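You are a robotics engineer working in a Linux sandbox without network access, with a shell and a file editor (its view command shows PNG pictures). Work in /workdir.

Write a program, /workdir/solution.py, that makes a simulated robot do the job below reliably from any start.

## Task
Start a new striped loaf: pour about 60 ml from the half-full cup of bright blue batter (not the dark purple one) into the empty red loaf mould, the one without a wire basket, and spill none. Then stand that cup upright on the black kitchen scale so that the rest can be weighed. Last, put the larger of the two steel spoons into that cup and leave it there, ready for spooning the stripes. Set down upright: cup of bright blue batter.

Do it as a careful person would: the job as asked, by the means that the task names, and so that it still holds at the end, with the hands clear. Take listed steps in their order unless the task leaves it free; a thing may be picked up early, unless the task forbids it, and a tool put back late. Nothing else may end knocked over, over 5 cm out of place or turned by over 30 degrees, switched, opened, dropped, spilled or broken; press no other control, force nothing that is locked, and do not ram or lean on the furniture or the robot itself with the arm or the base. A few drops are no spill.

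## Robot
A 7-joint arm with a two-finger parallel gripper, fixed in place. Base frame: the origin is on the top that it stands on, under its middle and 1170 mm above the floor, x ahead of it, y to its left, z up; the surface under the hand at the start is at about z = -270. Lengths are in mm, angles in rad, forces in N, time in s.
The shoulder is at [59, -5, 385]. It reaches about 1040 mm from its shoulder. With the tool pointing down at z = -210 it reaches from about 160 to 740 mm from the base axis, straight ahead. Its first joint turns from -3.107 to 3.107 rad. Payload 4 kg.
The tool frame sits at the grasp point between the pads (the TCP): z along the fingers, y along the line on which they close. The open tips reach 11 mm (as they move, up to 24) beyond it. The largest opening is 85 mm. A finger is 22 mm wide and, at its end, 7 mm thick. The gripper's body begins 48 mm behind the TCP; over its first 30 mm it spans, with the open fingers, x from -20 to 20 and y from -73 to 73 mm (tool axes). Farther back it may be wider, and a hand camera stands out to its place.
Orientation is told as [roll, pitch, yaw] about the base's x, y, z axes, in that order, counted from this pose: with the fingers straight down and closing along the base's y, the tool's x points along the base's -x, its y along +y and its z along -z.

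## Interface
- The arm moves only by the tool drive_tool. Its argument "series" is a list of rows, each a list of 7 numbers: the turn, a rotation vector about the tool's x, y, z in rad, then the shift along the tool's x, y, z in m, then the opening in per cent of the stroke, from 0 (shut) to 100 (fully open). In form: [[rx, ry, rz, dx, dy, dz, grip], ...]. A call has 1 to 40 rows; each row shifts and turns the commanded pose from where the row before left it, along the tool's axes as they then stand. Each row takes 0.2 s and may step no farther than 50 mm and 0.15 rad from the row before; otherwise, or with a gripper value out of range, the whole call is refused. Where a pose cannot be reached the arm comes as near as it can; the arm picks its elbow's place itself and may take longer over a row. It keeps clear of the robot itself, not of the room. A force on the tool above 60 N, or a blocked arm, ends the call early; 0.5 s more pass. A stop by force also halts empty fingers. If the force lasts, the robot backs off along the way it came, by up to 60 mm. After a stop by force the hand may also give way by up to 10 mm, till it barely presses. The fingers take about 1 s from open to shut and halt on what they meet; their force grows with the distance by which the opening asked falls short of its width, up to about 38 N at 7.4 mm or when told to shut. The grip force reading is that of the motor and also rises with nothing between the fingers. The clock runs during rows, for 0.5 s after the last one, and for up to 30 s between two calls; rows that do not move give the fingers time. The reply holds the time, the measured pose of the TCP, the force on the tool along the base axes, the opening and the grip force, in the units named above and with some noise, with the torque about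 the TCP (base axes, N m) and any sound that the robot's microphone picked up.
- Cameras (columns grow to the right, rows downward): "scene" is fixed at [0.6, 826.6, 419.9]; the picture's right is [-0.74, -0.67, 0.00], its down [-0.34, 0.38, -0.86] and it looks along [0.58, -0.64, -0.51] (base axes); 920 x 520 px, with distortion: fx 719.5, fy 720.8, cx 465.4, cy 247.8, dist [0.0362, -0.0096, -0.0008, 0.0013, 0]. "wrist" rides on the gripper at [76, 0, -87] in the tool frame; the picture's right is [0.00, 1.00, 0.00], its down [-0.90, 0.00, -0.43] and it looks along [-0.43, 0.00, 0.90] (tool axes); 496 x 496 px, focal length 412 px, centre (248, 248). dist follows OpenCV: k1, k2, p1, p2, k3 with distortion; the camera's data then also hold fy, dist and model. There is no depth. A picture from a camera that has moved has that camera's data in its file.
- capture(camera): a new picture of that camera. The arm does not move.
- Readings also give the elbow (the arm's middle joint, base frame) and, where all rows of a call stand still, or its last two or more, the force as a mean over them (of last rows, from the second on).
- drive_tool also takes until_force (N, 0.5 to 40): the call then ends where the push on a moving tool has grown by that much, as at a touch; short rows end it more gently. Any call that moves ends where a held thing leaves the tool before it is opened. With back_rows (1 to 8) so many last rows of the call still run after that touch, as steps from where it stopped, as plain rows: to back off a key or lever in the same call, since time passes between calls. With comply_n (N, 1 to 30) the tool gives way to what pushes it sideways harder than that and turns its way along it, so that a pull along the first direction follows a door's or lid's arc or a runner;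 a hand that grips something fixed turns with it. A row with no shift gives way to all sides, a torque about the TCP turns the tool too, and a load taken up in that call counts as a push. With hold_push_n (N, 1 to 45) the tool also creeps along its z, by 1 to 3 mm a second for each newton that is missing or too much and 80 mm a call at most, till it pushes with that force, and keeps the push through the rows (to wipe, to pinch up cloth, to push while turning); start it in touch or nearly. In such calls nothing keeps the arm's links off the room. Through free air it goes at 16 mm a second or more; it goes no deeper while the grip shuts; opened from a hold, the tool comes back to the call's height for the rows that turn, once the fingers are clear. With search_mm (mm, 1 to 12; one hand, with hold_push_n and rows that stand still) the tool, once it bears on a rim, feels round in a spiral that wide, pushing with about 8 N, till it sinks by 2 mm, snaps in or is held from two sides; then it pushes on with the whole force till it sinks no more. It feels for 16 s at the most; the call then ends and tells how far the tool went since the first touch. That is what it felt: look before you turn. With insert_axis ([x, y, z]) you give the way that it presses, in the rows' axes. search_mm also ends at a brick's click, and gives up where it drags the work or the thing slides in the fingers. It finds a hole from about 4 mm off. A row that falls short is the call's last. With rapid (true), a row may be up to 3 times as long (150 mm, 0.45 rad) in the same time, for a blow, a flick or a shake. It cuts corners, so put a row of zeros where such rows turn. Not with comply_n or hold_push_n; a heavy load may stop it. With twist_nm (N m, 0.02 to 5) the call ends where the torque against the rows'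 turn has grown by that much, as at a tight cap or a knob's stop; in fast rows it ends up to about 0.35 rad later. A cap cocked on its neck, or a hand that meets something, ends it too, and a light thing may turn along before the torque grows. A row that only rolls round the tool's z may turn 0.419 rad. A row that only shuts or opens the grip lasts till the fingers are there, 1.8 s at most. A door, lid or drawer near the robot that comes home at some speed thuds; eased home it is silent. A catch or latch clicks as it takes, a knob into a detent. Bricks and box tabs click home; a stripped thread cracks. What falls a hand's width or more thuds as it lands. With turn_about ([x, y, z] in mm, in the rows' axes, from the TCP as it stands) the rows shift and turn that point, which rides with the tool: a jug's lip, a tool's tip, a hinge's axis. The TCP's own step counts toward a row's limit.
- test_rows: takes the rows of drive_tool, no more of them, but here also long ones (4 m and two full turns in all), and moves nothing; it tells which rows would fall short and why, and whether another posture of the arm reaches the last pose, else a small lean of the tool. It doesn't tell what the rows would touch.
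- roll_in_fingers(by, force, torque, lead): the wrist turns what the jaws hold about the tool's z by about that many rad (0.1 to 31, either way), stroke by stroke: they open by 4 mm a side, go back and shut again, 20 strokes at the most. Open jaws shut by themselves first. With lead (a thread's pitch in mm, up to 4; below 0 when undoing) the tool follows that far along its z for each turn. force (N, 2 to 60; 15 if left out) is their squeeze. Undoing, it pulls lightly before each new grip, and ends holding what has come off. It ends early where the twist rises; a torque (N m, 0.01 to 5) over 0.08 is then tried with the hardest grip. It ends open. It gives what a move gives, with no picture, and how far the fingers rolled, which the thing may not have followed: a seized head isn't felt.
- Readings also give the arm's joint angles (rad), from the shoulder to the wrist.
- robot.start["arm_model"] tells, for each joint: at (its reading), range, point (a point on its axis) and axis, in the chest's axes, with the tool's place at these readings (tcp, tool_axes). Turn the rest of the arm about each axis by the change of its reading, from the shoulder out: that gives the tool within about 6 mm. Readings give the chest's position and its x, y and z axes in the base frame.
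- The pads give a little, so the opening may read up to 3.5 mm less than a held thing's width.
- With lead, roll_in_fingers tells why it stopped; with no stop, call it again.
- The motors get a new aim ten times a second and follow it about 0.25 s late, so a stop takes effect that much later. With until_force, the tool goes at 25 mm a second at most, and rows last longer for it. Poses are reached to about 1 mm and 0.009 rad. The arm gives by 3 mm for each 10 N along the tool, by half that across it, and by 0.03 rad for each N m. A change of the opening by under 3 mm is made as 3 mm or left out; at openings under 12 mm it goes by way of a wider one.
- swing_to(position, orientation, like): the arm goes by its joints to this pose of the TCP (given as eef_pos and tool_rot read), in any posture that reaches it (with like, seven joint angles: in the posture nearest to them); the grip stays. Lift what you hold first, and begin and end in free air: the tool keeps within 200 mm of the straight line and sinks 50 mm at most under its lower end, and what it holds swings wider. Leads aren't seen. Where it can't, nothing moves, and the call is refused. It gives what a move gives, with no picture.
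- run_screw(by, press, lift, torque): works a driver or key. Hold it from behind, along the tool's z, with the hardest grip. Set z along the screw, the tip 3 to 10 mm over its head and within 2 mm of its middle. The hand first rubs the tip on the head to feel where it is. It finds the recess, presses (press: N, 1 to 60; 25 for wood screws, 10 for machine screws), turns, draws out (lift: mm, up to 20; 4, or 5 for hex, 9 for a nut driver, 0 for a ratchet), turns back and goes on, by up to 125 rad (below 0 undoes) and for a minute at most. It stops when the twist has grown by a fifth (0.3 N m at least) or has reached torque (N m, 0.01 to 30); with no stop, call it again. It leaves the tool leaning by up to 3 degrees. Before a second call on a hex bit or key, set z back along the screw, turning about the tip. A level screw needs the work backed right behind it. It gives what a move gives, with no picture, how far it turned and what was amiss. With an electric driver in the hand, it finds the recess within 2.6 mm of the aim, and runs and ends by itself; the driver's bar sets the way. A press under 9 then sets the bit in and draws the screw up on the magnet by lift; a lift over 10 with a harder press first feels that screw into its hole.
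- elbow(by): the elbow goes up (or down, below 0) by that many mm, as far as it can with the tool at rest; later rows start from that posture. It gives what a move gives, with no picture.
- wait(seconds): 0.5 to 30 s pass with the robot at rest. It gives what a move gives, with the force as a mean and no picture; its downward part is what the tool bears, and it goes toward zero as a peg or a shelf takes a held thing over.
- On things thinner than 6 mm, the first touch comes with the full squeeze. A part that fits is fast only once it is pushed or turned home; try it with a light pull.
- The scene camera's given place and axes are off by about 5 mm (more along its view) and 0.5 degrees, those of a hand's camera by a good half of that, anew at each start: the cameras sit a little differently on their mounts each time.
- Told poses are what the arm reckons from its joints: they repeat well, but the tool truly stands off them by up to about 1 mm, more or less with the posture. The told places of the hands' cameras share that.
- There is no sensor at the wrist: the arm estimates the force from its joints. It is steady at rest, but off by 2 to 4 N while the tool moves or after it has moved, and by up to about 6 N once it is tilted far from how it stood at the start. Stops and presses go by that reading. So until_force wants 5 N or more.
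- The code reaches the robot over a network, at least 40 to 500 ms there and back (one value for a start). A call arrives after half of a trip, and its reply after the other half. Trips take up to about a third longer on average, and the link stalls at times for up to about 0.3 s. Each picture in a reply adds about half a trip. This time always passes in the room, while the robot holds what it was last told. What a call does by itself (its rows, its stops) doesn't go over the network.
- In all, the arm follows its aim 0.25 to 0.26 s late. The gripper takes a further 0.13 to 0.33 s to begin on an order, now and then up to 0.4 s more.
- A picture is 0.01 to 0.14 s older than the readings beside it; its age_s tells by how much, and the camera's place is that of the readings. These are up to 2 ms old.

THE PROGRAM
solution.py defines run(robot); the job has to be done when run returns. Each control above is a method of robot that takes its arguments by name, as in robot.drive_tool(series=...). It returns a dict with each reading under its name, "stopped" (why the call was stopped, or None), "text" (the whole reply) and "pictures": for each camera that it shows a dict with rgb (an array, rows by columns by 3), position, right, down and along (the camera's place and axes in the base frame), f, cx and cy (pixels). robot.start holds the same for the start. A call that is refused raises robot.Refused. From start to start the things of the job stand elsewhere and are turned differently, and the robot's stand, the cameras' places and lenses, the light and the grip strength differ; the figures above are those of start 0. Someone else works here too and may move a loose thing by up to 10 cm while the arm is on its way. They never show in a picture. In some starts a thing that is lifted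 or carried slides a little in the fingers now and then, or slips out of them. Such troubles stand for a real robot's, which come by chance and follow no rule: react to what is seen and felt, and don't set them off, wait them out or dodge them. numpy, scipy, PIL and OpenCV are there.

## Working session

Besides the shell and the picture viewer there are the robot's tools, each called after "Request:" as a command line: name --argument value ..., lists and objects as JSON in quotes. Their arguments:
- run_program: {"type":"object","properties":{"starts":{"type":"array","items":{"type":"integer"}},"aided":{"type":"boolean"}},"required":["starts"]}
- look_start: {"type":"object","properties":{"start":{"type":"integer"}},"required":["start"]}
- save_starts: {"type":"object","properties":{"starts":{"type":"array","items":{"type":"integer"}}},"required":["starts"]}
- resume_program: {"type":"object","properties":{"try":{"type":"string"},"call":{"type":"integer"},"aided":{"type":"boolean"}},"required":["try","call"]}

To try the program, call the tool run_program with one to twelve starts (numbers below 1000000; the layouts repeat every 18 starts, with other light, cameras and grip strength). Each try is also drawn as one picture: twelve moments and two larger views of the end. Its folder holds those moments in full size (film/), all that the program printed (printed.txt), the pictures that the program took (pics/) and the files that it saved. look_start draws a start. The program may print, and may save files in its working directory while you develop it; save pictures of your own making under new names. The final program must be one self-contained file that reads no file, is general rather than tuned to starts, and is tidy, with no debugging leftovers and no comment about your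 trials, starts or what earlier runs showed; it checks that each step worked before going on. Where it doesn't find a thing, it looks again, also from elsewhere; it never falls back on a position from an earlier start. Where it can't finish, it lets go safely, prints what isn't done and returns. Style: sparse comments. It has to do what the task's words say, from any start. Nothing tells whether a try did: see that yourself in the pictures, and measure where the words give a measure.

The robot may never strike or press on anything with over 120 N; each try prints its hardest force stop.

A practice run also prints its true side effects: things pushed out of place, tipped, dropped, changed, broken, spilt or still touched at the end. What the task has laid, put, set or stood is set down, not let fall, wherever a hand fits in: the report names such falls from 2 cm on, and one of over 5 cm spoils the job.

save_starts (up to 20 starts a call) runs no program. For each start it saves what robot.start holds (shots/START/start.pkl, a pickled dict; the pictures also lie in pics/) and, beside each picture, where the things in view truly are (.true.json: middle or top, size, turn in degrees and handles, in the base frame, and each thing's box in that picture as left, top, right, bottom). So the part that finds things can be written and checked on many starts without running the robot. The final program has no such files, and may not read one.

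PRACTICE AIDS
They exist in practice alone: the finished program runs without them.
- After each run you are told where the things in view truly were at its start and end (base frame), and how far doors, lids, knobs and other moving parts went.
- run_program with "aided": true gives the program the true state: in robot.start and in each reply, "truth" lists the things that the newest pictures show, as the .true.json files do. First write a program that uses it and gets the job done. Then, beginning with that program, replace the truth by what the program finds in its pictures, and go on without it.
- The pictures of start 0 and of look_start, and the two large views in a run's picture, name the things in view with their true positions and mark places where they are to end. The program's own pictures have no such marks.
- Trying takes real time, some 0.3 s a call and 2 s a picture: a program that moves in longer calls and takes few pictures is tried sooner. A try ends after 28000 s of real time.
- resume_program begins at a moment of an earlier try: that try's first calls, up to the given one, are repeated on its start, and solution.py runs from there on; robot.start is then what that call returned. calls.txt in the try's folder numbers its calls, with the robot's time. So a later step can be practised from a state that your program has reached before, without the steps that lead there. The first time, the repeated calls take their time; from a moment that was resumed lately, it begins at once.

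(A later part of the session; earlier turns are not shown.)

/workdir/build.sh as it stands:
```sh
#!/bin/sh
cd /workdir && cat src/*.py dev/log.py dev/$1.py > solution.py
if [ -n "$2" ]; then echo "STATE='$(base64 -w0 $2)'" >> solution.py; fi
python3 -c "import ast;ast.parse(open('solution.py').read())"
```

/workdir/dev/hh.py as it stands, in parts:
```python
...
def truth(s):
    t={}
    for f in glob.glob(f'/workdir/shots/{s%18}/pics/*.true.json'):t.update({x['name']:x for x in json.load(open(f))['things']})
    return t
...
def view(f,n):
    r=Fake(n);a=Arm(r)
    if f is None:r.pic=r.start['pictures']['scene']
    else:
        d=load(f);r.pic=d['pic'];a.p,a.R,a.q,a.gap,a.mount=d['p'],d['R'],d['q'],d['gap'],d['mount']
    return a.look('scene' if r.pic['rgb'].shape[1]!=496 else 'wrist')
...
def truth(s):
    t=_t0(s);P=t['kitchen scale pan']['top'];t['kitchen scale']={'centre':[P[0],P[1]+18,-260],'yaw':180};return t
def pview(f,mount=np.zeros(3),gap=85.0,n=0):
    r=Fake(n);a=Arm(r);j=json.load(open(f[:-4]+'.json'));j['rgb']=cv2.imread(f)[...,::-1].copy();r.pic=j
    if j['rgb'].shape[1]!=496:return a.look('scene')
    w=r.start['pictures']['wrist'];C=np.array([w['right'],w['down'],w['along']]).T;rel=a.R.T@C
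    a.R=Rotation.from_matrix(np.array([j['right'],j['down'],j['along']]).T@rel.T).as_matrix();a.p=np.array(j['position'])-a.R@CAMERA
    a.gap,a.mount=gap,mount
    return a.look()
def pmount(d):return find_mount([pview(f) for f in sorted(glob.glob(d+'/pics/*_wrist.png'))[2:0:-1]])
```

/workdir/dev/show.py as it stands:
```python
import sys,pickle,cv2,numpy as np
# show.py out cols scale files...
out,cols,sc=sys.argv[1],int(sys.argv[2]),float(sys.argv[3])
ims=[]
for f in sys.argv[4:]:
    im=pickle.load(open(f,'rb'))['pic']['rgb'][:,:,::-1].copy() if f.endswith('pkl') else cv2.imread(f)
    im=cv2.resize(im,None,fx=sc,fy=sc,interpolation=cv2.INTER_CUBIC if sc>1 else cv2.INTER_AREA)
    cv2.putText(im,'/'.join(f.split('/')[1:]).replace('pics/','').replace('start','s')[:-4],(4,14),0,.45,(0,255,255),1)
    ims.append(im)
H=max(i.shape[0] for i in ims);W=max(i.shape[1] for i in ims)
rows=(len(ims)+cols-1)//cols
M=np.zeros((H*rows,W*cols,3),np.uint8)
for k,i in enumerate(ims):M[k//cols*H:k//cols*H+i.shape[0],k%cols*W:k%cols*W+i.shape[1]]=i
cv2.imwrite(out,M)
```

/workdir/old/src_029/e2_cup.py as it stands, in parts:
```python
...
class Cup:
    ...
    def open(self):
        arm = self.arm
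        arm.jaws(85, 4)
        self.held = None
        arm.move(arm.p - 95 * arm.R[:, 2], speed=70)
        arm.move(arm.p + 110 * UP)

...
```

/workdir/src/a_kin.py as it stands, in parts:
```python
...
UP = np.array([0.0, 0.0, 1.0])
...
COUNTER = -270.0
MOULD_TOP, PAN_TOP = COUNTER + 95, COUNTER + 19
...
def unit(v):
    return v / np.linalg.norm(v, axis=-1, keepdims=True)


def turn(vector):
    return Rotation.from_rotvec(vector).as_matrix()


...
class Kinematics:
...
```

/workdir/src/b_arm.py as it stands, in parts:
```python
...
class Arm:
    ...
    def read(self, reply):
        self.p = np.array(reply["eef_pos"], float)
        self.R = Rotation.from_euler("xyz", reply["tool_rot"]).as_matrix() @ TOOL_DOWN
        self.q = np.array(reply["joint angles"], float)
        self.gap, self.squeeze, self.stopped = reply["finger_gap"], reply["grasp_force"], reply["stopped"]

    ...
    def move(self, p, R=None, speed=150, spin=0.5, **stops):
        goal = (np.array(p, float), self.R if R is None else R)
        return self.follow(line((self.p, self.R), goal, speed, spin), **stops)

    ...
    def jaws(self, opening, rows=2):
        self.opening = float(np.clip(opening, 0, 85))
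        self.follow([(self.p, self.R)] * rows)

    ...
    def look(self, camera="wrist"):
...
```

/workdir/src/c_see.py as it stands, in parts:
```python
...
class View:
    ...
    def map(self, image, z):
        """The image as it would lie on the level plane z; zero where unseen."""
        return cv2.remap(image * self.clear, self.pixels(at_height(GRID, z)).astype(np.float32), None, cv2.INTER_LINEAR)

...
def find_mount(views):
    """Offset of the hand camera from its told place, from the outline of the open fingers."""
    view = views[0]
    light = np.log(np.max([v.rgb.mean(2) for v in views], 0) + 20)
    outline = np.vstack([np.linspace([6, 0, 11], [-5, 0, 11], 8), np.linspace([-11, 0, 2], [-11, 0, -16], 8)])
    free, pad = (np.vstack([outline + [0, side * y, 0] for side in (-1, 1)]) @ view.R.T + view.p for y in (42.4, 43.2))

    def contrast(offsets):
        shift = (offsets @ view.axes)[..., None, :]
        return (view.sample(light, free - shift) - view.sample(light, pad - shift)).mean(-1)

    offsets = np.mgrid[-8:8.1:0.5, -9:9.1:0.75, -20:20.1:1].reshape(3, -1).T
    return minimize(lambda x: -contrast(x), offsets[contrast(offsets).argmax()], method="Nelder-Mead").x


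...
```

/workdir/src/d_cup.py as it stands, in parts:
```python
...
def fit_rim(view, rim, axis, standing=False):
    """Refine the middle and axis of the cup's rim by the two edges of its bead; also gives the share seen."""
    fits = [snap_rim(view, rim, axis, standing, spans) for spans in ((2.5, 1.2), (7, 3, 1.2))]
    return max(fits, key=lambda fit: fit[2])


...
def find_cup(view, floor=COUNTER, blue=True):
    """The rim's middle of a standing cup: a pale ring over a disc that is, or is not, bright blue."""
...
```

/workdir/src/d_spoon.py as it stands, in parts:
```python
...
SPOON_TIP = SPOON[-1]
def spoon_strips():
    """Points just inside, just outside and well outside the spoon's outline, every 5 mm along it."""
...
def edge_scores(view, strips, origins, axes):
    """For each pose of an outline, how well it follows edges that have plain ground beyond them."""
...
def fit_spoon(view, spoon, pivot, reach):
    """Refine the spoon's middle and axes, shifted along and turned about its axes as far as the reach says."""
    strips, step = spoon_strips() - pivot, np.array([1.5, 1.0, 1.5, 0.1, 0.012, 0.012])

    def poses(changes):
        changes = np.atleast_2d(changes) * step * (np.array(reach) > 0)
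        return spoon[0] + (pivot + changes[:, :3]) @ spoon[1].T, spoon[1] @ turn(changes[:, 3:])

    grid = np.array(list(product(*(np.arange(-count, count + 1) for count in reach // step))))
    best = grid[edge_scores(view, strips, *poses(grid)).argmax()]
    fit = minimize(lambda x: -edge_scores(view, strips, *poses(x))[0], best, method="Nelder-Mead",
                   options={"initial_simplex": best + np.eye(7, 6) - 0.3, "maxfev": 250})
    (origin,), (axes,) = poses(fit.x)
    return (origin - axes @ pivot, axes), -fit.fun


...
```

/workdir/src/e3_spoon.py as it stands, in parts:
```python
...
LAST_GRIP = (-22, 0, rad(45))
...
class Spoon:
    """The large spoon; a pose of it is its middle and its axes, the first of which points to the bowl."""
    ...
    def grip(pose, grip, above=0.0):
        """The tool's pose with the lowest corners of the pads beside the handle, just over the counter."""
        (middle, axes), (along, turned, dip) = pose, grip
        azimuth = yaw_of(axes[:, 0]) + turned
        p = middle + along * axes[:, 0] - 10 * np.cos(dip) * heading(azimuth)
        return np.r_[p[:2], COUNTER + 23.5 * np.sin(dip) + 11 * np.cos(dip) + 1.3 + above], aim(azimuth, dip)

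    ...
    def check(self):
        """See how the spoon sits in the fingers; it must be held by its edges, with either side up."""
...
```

View /tmp/m.png

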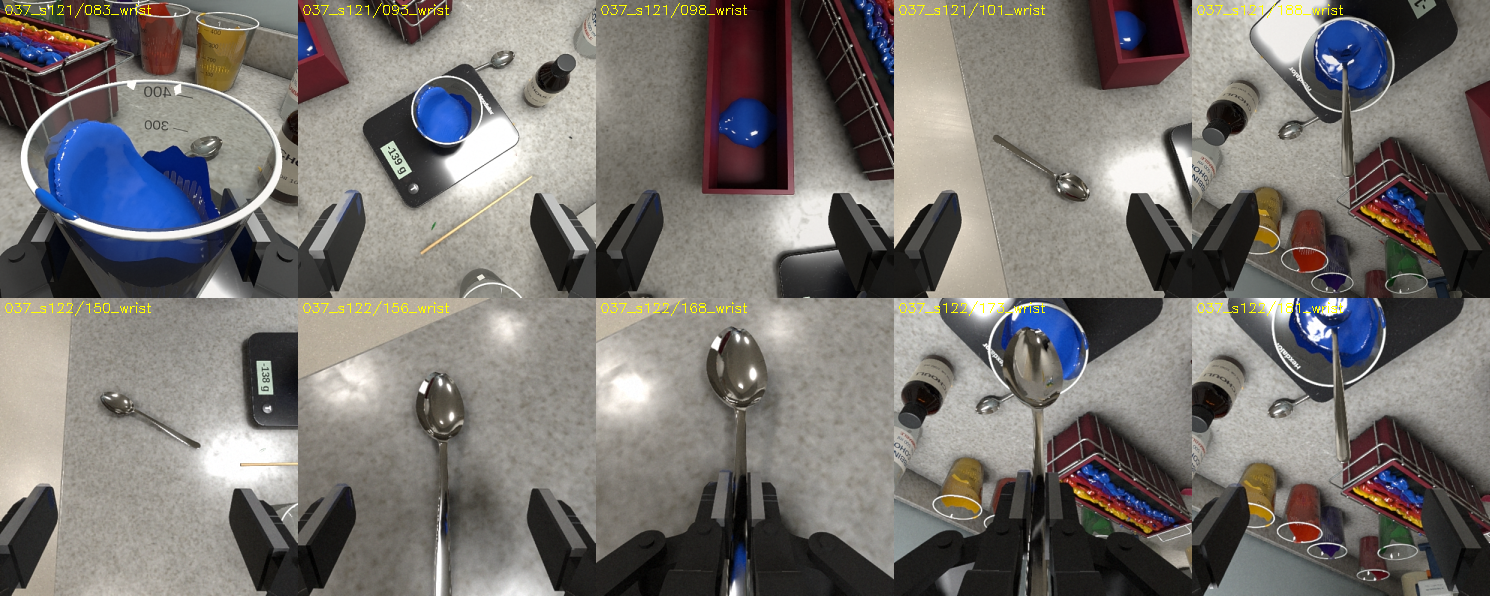

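```bash
cd /workdir; cat > dev/ins.py <<'EOF'
exec(open('/workdir/dev/hh.py').read())
from multiprocessing import Pool
pv=np.array([-22,0,10.])
lying=(np.array([0,0,COUNTER]),np.eye(3));p,R=Spoon.grip(lying,LAST_GRIP);H=R.T@(lying[0]-p),R.T@lying[1]
def one(d):
    s=int(d.split('start')[1]);m=pmount(d);fs=sorted(glob.glob(d+'/pics/*.png'));held=H;out=f'{s} m{m.round(1)}'
    for f in fs[-3:-1]:
        v=pview(f,m,9.2)
        class A:gap=9;p=v.p;R=v.R;look=lambda s:v
        sp=Spoon.__new__(Spoon);sp.arm=A();sp.held=held
        try:sp.check()
        except Setback as e:out+=' slid'
        held=sp.held;out+=f' tip {(H[1].T@(held[0]+held[1]@SPOON_TIP-H[0])).round(0)} {"up" if (H[1].T@held[1])[2,2]>0 else "DN"}'
    P=np.array(truth(s)['kitchen scale pan']['top']);r0=find_cup(v,PAN_TOP)[0];r0=fit_rim(v,r0,UP,True);v2=pview(fs[-1],m);r1=fit_rim(v2,r0[0],UP,True)
    return out+f' rim {r0[0][:2].round()} {r0[2]:.2f} -> {r1[0][:2].round()} {r1[2]:.2f} tcp_z {v2.p[2]-60+60*v2.R[2,2]:.1f} dip {np.degrees(np.arctan2(-v2.R[2,2],v2.R[2,0])):.1f}'
with Pool(4) as P:print('\n'.join(P.map(one,sorted(glob.glob(sys.argv[1])))))
EOF
python3 dev/ins.py 'runs/037*'
```

```text
117 m[-2.4  0.   1.9] tip [93.  0. 17.] up tip [93. -0. 18.] up rim [418. 235.] 0.76 -> [424. 231.] 0.73 tcp_z -123.0 dip 112.0
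118 m[ 2.7 -0.  -3.1] tip [94. -0. 15.] up tip [97. -0. 14.] DN rim [417. 188.] 0.82 -> [421. 188.] 0.92 tcp_z -123.4 dip 112.1
119 m[-1.5  1.3 -3. ] tip [95. -4. 15.] up tip [93. -4. 17.] up rim [371. 185.] 0.71 -> [372. 185.] 0.72 tcp_z -122.0 dip 112.1
120 m[-1.5 -0.7  1. ] tip [92. -1. 16.] up tip [91. -0. 17.] up rim [420. 186.] 0.66 -> [422. 185.] 0.81 tcp_z -124.8 dip 112.8
121 m[-0.7 -2.9 -4.4] tip [92. -5. 16.] up tip [92. -6. 15.] up rim [419. 190.] 0.86 -> [419. 189.] 0.70 tcp_z -109.2 dip 101.5
122 m[ 2.5 -0.6  0.7] tip [93.  3. 15.] up tip [93.  5. 13.] up rim [417. 186.] 0.79 -> [404. 195.] 0.90 tcp_z -121.1 dip 110.5
123 m[ 2.  -1.2 -1.6] tip [92.  4. 14.] up tip [92.  4. 16.] up rim [419. 188.] 0.80 -> [421. 185.] 0.92 tcp_z -123.5 dip 111.1
124 m[-0.2  1.  -2.2] tip [95. -1. 14.] up tip [98. -0. 14.] DN rim [369. 187.] 0.82 -> [372. 185.] 0.86 tcp_z -122.8 dip 112.4
125 m[-1.6 -0.5 -1.5] tip [94. -0. 14.] up tip [93. -1. 18.] DN rim [372. 189.] 0.71 -> [372. 188.] 0.84 tcp_z -123.8 dip 111.7
```

```bash
cd /workdir; cat > dev/e24.py <<'EOF'
def run(robot):
    import base64
    Kinematics.__init__=lambda self,st:None
    Arm.body=lambda self,q,opening=85:([],[])
    a=Arm(robot);a.opening=0.0
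    def tell(k):
        a.look();t={x['name']:x for x in _LAST['r']['truth']}
        print(k,a.p.round(1),a.gap,a.reply['wrist_force'],[(t[n]['centre'],t[n]['tilt']) for n in ('cup of blue batter','spoon') if n in t])
    tell('45')
    h=unit(a.R[:,0]*[1,1,0]);p=a.p.copy()
    for d in (15,25,33,41.5):
        a.move(p+0.1*d*h-d*UP,speed=20,until_force=6);tell(d)
    a.jaws(35,4);tell('open')
    a.move(a.p-20*a.R[:,2],speed=60);tell('20')
    a.move(a.p-40*a.R[:,2],speed=60);tell('60')
EOF
./build.sh e24; python3 dev/show.py /tmp/m.png 4 0.75 $(ls runs/037_start121/pics/*.png | tail -3|head -2) $(ls runs/037_start118/pics/*.png | tail -3|head -2)
```

```text
(no output)
```

Request:
resume_program --try "runs/037_start122" --call 142 --aided true

```text
start 122: the program ran to its end; ended at 333 s after 15 calls; force stops 0; side effects: none; picture: runs/038_start122/film.png
truly, at the start (base frame, mm): cup of blue batter middle [396.0, 384.0, -220.0], turned 46.0 degrees; empty loaf mould middle [750.0, 370.0, -222.0], turned 180.0 degrees; kitchen scale pan top [420.0, 182.0, -251.0], turned 180.0 degrees; spoon middle [513.0, 437.0, -261.0], turned 86.0 degrees; empty mixing cup middle [175.0, 280.0, -220.0], turned 180.0 degrees; kitchen scale tare button middle [365.0, 286.0, -251.0], slid to -0.0 (shut 0.0, open 2.0); swirl stick middle [275.0, 220.0, -267.0], turned -89.0 degrees; microwave door middle [16.0, 142.0, -129.0], turned to 0.0 degrees (shut 0.0, open 100.0)
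truly, at the end (base frame, mm): cup of blue batter middle [418.0, 186.0, -201.0], turned 6.0 degrees; empty loaf mould middle [750.0, 370.0, -222.0], turned 180.0 degrees; kitchen scale pan top [420.0, 182.0, -251.0], turned 180.0 degrees; spoon middle [444.0, 171.0, -167.0], turned 149.0 degrees; kitchen scale middle [420.0, 200.0, -260.0], turned 180.0 degrees; lid middle [390.0, 20.0, -161.0], turned 170.0 degrees; kitchen scale tare button middle [365.0, 286.0, -251.0], slid to -0.0 (shut 0.0, open 2.0); bottle of patchouli oil middle [390.0, 20.0, -213.0], turned 170.0 degrees; teaspoon middle [485.0, 79.0, -263.0], turned -100.0 degrees; swirl stick middle [275.0, 220.0, -267.0], turned -89.0 degrees; empty mixing cup middle [175.0, 280.0, -220.0], turned 180.0 degrees; alcohol spray middle [428.0, -135.0, -158.0], turned 150.0 degrees; alcohol spray trigger middle [454.0, -150.0, -90.0], turned to -0.0 degrees (shut 0.0, open 20.0); wire basket middle [752.0, 135.0, -213.0], turned -169.0 degrees; rainbow soap loaf middle [750.0, 134.0, -218.0]; loaf mould middle [750.0, 135.0, -217.0], turned -169.0 degrees
truly, parts that move: kitchen scale tare button slides from 0 (shut) to 2 (open) mm: -0 at the start, -0 to -0 on the way, -0 at the end; microwave door turns from 0 (shut) to 100 (open) degrees: 0 at the start, 0 to 0 on the way, 0 at the end; microwave turntable turns from 0 (shut) to 90 (open) degrees: 0 at the start, 0 to 0 on the way, 0 at the end; alcohol spray trigger turns from 0 (shut) to 20 (open) degrees: -0 at the start, -0 to -0 on the way, -0 at the end
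45 [442.9 174.6 -79.1] 8.4 [2.2, 0.0, 1.1] [([417.0, 186.0, -201.0], 1), ([446.0, 170.0, -111.0], 70)]
15 [441.7 175.2 -94. ] 8.4 [0.9, -0.4, 0.6] [([417.0, 186.0, -201.0], 1), ([445.0, 171.0, -126.0], 70)]
25 [ 441.2  176.  -103.8] 8.4 [0.6, -1.7, -0.7] [([417.0, 186.0, -201.0], 1), ([445.0, 172.0, -135.0], 70)]
33 [ 440.4  177.3 -112.4] 8.4 [1.5, -1.1, 0.2] [([417.0, 186.0, -201.0], 1), ([444.0, 172.0, -144.0], 70)]
41.5 [ 439.7  176.8 -120.5] 8.4 [2.5, -0.9, -0.1] [([417.0, 186.0, -201.0], 1), ([443.0, 172.0, -152.0], 70)]
open [ 439.8  176.9 -120.4] 34.8 [2.8, -0.8, 0.3] [([418.0, 186.0, -201.0], 1), ([444.0, 171.0, -167.0], 60)]
20 [ 433.4  181.2 -102.3] 34.8 [2.6, -2.2, 0.2] [([418.0, 186.0, -201.0], 1), ([444.0, 171.0, -167.0], 60)]
60 [422.6 189.7 -64.5] 35.1 [2.2, -1.8, 0.6] [([418.0, 186.0, -201.0], 1), ([444.0, 171.0, -167.0], 60)]
```

View /tmp/m.png

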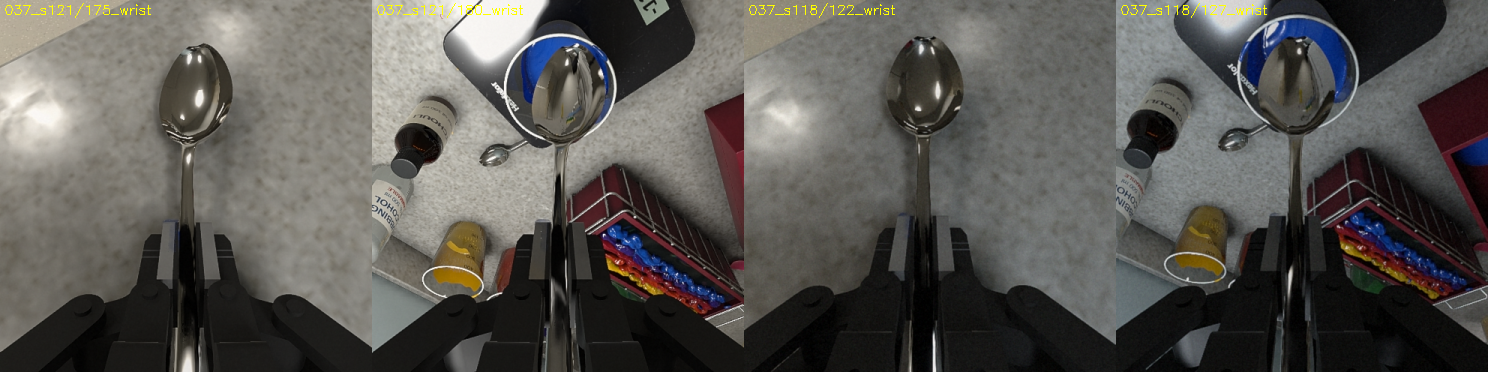

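```bash
cd /workdir; cat > dev/inh.py <<'EOF'
exec(open('/workdir/dev/hh.py').read())
from multiprocessing import Pool
pv=np.array([-22,0,10.])
lying=(np.array([0,0,COUNTER]),np.eye(3));p,R=Spoon.grip(lying,LAST_GRIP);H=R.T@(lying[0]-p),R.T@lying[1]
cases=[]
for d in sorted(glob.glob('runs/037*')):cases.append((sorted(glob.glob(d+'/pics/*.png'))[-3:-1],14))
g=lambda d,*n:[glob.glob(f'runs/{d}*/{k}_*')[0] for k in n]
cases+=[(g('036',12,13),1),(g('036',16,17),1),(g('036',20,21),1),(g('036',29,30),1),(g('036',25,21),1),(g('033',18,19),14),(g('033',22,23),14),(g('032','06','07'),14),(g('031',21,23),40),(g('031',26,28),40)]
def fit2(view, spoon, pivot, reach, prior):
    strips, step = spoon_strips() - pivot, np.array([1.5, 1.0, 1.5, 0.1, 0.012, 0.012])
    def poses(changes):
        changes = np.atleast_2d(changes) * step * (np.array(reach) > 0)
        return spoon[0] + (pivot + changes[:, :3]) @ spoon[1].T, spoon[1] @ turn(changes[:, 3:])
    def sc(c):
        c=np.atleast_2d(c);return edge_scores(view, strips, *poses(c))-prior*np.abs(c[:,4])*step[4]
    grid = np.array(list(product(*(np.arange(-count, count + 1) for count in reach // step))))
    best = grid[sc(grid).argmax()]
    fit = minimize(lambda x: -sc(x)[0], best, method="Nelder-Mead",options={"initial_simplex": best + np.eye(7, 6) - 0.3, "maxfev": 250})
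    (origin,), (axes,) = poses(fit.x)
    return (origin - axes @ pivot, axes), -fit.fun
def one(c):
    fs,z=c;vs=[pview(f,pmount(f.split('/pics')[0]),9.2) if f.endswith('png') else view(f,0) for f in fs];rng=np.random.default_rng(0);out=fs[0][5:22]
    for roll,prior in CONF:
        E=[];F=[]
        for k in range(4):
            held=H[0]+H[1]@rng.normal(0,[1.5,.5,.7]),H[1]@turn(rng.normal(0,[0,.005,.005]))
            for v in vs:
                pinch,axes=v.p+v.R@(held[0]+held[1]@pv),v.R@held[1]
                (m,A),f=max([fit2(v,(pinch-s@pv,s),pv,np.array([8,.5,0,roll,.25,.05]),prior) for s in(axes,axes*[1,-1,-1])],key=lambda f:f[1])
                held=v.R.T@(m-v.p),v.R.T@A;F.append(f)
            E.append(H[1].T@(held[0]+held[1]@SPOON_TIP-H[0])-[93,0,z])
        E=np.array(E);out+=f' | x{E[:,0].min():3.0f}..{E[:,0].max():2.0f} z{E[:,2].min():3.0f}..{E[:,2].max():2.0f} f{min(F):.2f}'
    return out
CONF=eval(sys.argv[1])
with Pool(4) as P:print('\n'.join(P.map(one,cases)))
EOF
time python3 dev/inh.py '[(.21,0),(.42,0),(.42,.35)]'
```

```text
Still running in the background as job /tmp/bash_jobs.1000/35f715512884 (pid 10622).
```

```bash
cat /tmp/bash_jobs.1000/35f715512884/stdout /tmp/bash_jobs.1000/35f715512884/stderr
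```

```text
037_start117/pics | x -1..-0 z  3.. 4 f0.62 | x -0..-0 z  3.. 4 f0.64 | x -2..-0 z  3.. 4 f0.58
037_start118/pics | x -2.. 0 z  3.. 4 f0.63 | x -2.. 4 z  0.. 5 f0.63 | x -0.. 4 z  0.. 3 f0.63
037_start119/pics | x  0.. 1 z  2.. 3 f0.65 | x  0.. 1 z  3.. 4 f0.62 | x  0.. 1 z  3.. 3 f0.64
037_start120/pics | x -2..-1 z  2.. 3 f0.67 | x -2..-1 z  2.. 3 f0.66 | x -2..-1 z  3.. 3 f0.64
037_start121/pics | x -1.. 9 z-23.. 2 f0.47 | x -1..13 z-19.. 1 f0.49 | x -1.. 3 z -3.. 2 f0.56
037_start122/pics | x -1.. 0 z -0.. 1 f0.56 | x -0.. 0 z -0..-0 f0.57 | x -1.. 0 z -1.. 0 f0.56
037_start123/pics | x -2..-0 z  2.. 3 f0.60 | x -2..-1 z  2.. 3 f0.60 | x -2..-1 z  2.. 2 f0.60
037_start124/pics | x -1.. 2 z  2.. 5 f0.58 | x -0.. 2 z  1.. 5 f0.56 | x  1.. 5 z  0.. 3 f0.58
037_start125/pics | x -1..-0 z  3.. 3 f0.61 | x -1.. 1 z  3.. 3 f0.62 | x -1.. 0 z  3.. 4 f0.62
036_start115/12_r | x  7..10 z  1.. 2 f0.45 | x  5..16 z -5.. 6 f0.45 | x  6..10 z  1.. 6 f0.45
036_start115/16_r | x -1.. 1 z -3.. 2 f0.45 | x -1..-0 z  1.. 2 f0.45 | x -1.. 1 z  0.. 1 f0.40
036_start115/20_r | x -3..-2 z -2..-1 f0.42 | x -2.. 6 z-11..-1 f0.43 | x -3..-2 z -1..-1 f0.40
036_start115/29_p | x -2..-1 z  6.. 7 f0.43 | x -2.. 2 z  4.. 7 f0.44 | x -2.. 2 z  4.. 6 f0.37
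036_start115/25_p | x -3.. 2 z-33..-1 f0.43 | x -2.. 2 z-32..-1 f0.40 | x -2.. 1 z -5..-1 f0.37
033_start115/18_r | x -1..-0 z  3.. 4 f0.62 | x -1..-1 z  3.. 4 f0.62 | x -1..-1 z  3.. 4 f0.62
033_start115/22_r | x -5..-4 z  0.. 1 f0.59 | x -5..-4 z  1.. 2 f0.61 | x -5..-4 z  1.. 2 f0.57
032_start111/06_r | x -0.. 0 z  0.. 1 f0.60 | x -0.. 4 z -1.. 1 f0.60 | x -1.. 1 z -1.. 2 f0.60
031_start111/21_r | x -6..-6 z -0.. 0 f0.66 | x -6..-5 z -0.. 1 f0.63 | x -6..-6 z -0.. 0 f0.63
031_start111/26_r | x -6..-5 z  0.. 1 f0.63 | x -7..-5 z  1.. 3 f0.64 | x -6..-5 z  0.. 1 f0.61

real	12m47.691s
user	20m55.616s
sys	2m54.786s
```

```bash
cd /workdir && ls && wc -l src/*.py && cat src/d_spoon.py
```

```text
build.sh
dev
final.sh
old
pics
runs
shots
solution.py
src
start0
  138 src/a_kin.py
  174 src/b_arm.py
  206 src/c_see.py
   98 src/d_cup.py
   56 src/d_spoon.py
   65 src/e1_bench.py
  183 src/e2_cup.py
  210 src/e3_spoon.py
   91 src/f_run.py
 1221 total


# Half of the spoon's outline as it lies, from the handle's end to the bowl's tip: along, across, height.
SPOON = np.array([[-94.5, 0, 2], [-92.5, 4, 2], [-88, 6, 2], [-70, 6, 4], [-50, 5.2, 6.5], [-25, 4.5, 9.5],
                  [0, 3.2, 14], [22, 2.7, 15.5], [32, 3.5, 16], [36, 8.5, 15], [42, 14.3, 15], [50, 18.1, 14],
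                  [62, 19.8, 14], [72, 18, 14], [82, 14.3, 14], [90, 8.5, 14], [94, 0, 13.5]])
SPOON_TIP = SPOON[-1]


def spoon_strips():
    """Points just inside, just outside and well outside the spoon's outline, every 5 mm along it."""
    whole = np.vstack([SPOON, SPOON[-2::-1] * [1, -1, 1]])
    lengths = np.r_[0, np.linalg.norm(np.diff(whole, axis=0), axis=1).cumsum()]
    before, after = (np.column_stack([np.interp(np.arange(2, lengths[-1], 5) + shift, lengths, k) for k in whole.T])
                     for shift in (-1, 1))
    return (before + after) / 2 + unit(np.cross(UP, after - before)) * np.array([-0.7, 0.7, 2.1])[:, None, None]


def edge_scores(view, strips, origins, axes):
    """For each pose of an outline, how well it follows edges that have plain ground beyond them."""
    pixels = view.pixels(origins[:, None, None] + np.einsum("nij,spj->nspi", axes, strips, optimize=True))
    inner, outer, beyond = np.moveaxis(np.stack([pick(plane, pixels) for plane in view.shades], -1), 1, 0)
    edge, clutter = (np.minimum(np.abs(other - outer).mean(-1) / 0.3, 1) for other in (inner, beyond))
    seen = pick(view.clear, pixels).min(1)
    return ((edge - 0.6 * clutter) * seen).sum(1) / np.maximum(seen.sum(1), 0.6 * strips.shape[1])


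def fit_spoon(view, spoon, pivot, reach):
    """Refine the spoon's middle and axes, shifted along and turned about its axes as far as the reach says."""
    strips, step = spoon_strips() - pivot, np.array([1.5, 1.0, 1.5, 0.1, 0.012, 0.012])

    def poses(changes):
        changes = np.atleast_2d(changes) * step * (np.array(reach) > 0)
        return spoon[0] + (pivot + changes[:, :3]) @ spoon[1].T, spoon[1] @ turn(changes[:, 3:])

    grid = np.array(list(product(*(np.arange(-count, count + 1) for count in reach // step))))
    best = grid[edge_scores(view, strips, *poses(grid)).argmax()]
    fit = minimize(lambda x: -edge_scores(view, strips, *poses(x))[0], best, method="Nelder-Mead",
                   options={"initial_simplex": best + np.eye(7, 6) - 0.3, "maxfev": 250})
    (origin,), (axes,) = poses(fit.x)
    return (origin - axes @ pivot, axes), -fit.fun


def handle_score(view, rim):
    """How well a spoon's handle shows that rises from the bottom of the cup and leans on its rim."""
    strips = spoon_strips()
    strips = strips[:, strips[0, :, 0] < 20] - SPOON_TIP
    tips = at_height(np.mgrid[-28:29:2.8, -28:29:2.8].reshape(2, -1).T, -DEPTH)
    tips = tips[np.hypot(tips[:, 0], tips[:, 1]) < 29]
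    best = 0.0
    for rests in np.split((BORE - 2) * ring(UP, rad(np.arange(0, 360, 1.5))), 20):
        along = unit(tips - rests[:, None]).reshape(-1, 3)
        across = unit(np.cross(UP, along))
        axes = np.stack([along, across, np.cross(along, across)], -1)
        best = max(best, edge_scores(view, strips, rim + np.tile(tips, (len(rests), 1)), axes).max())
    return best
```

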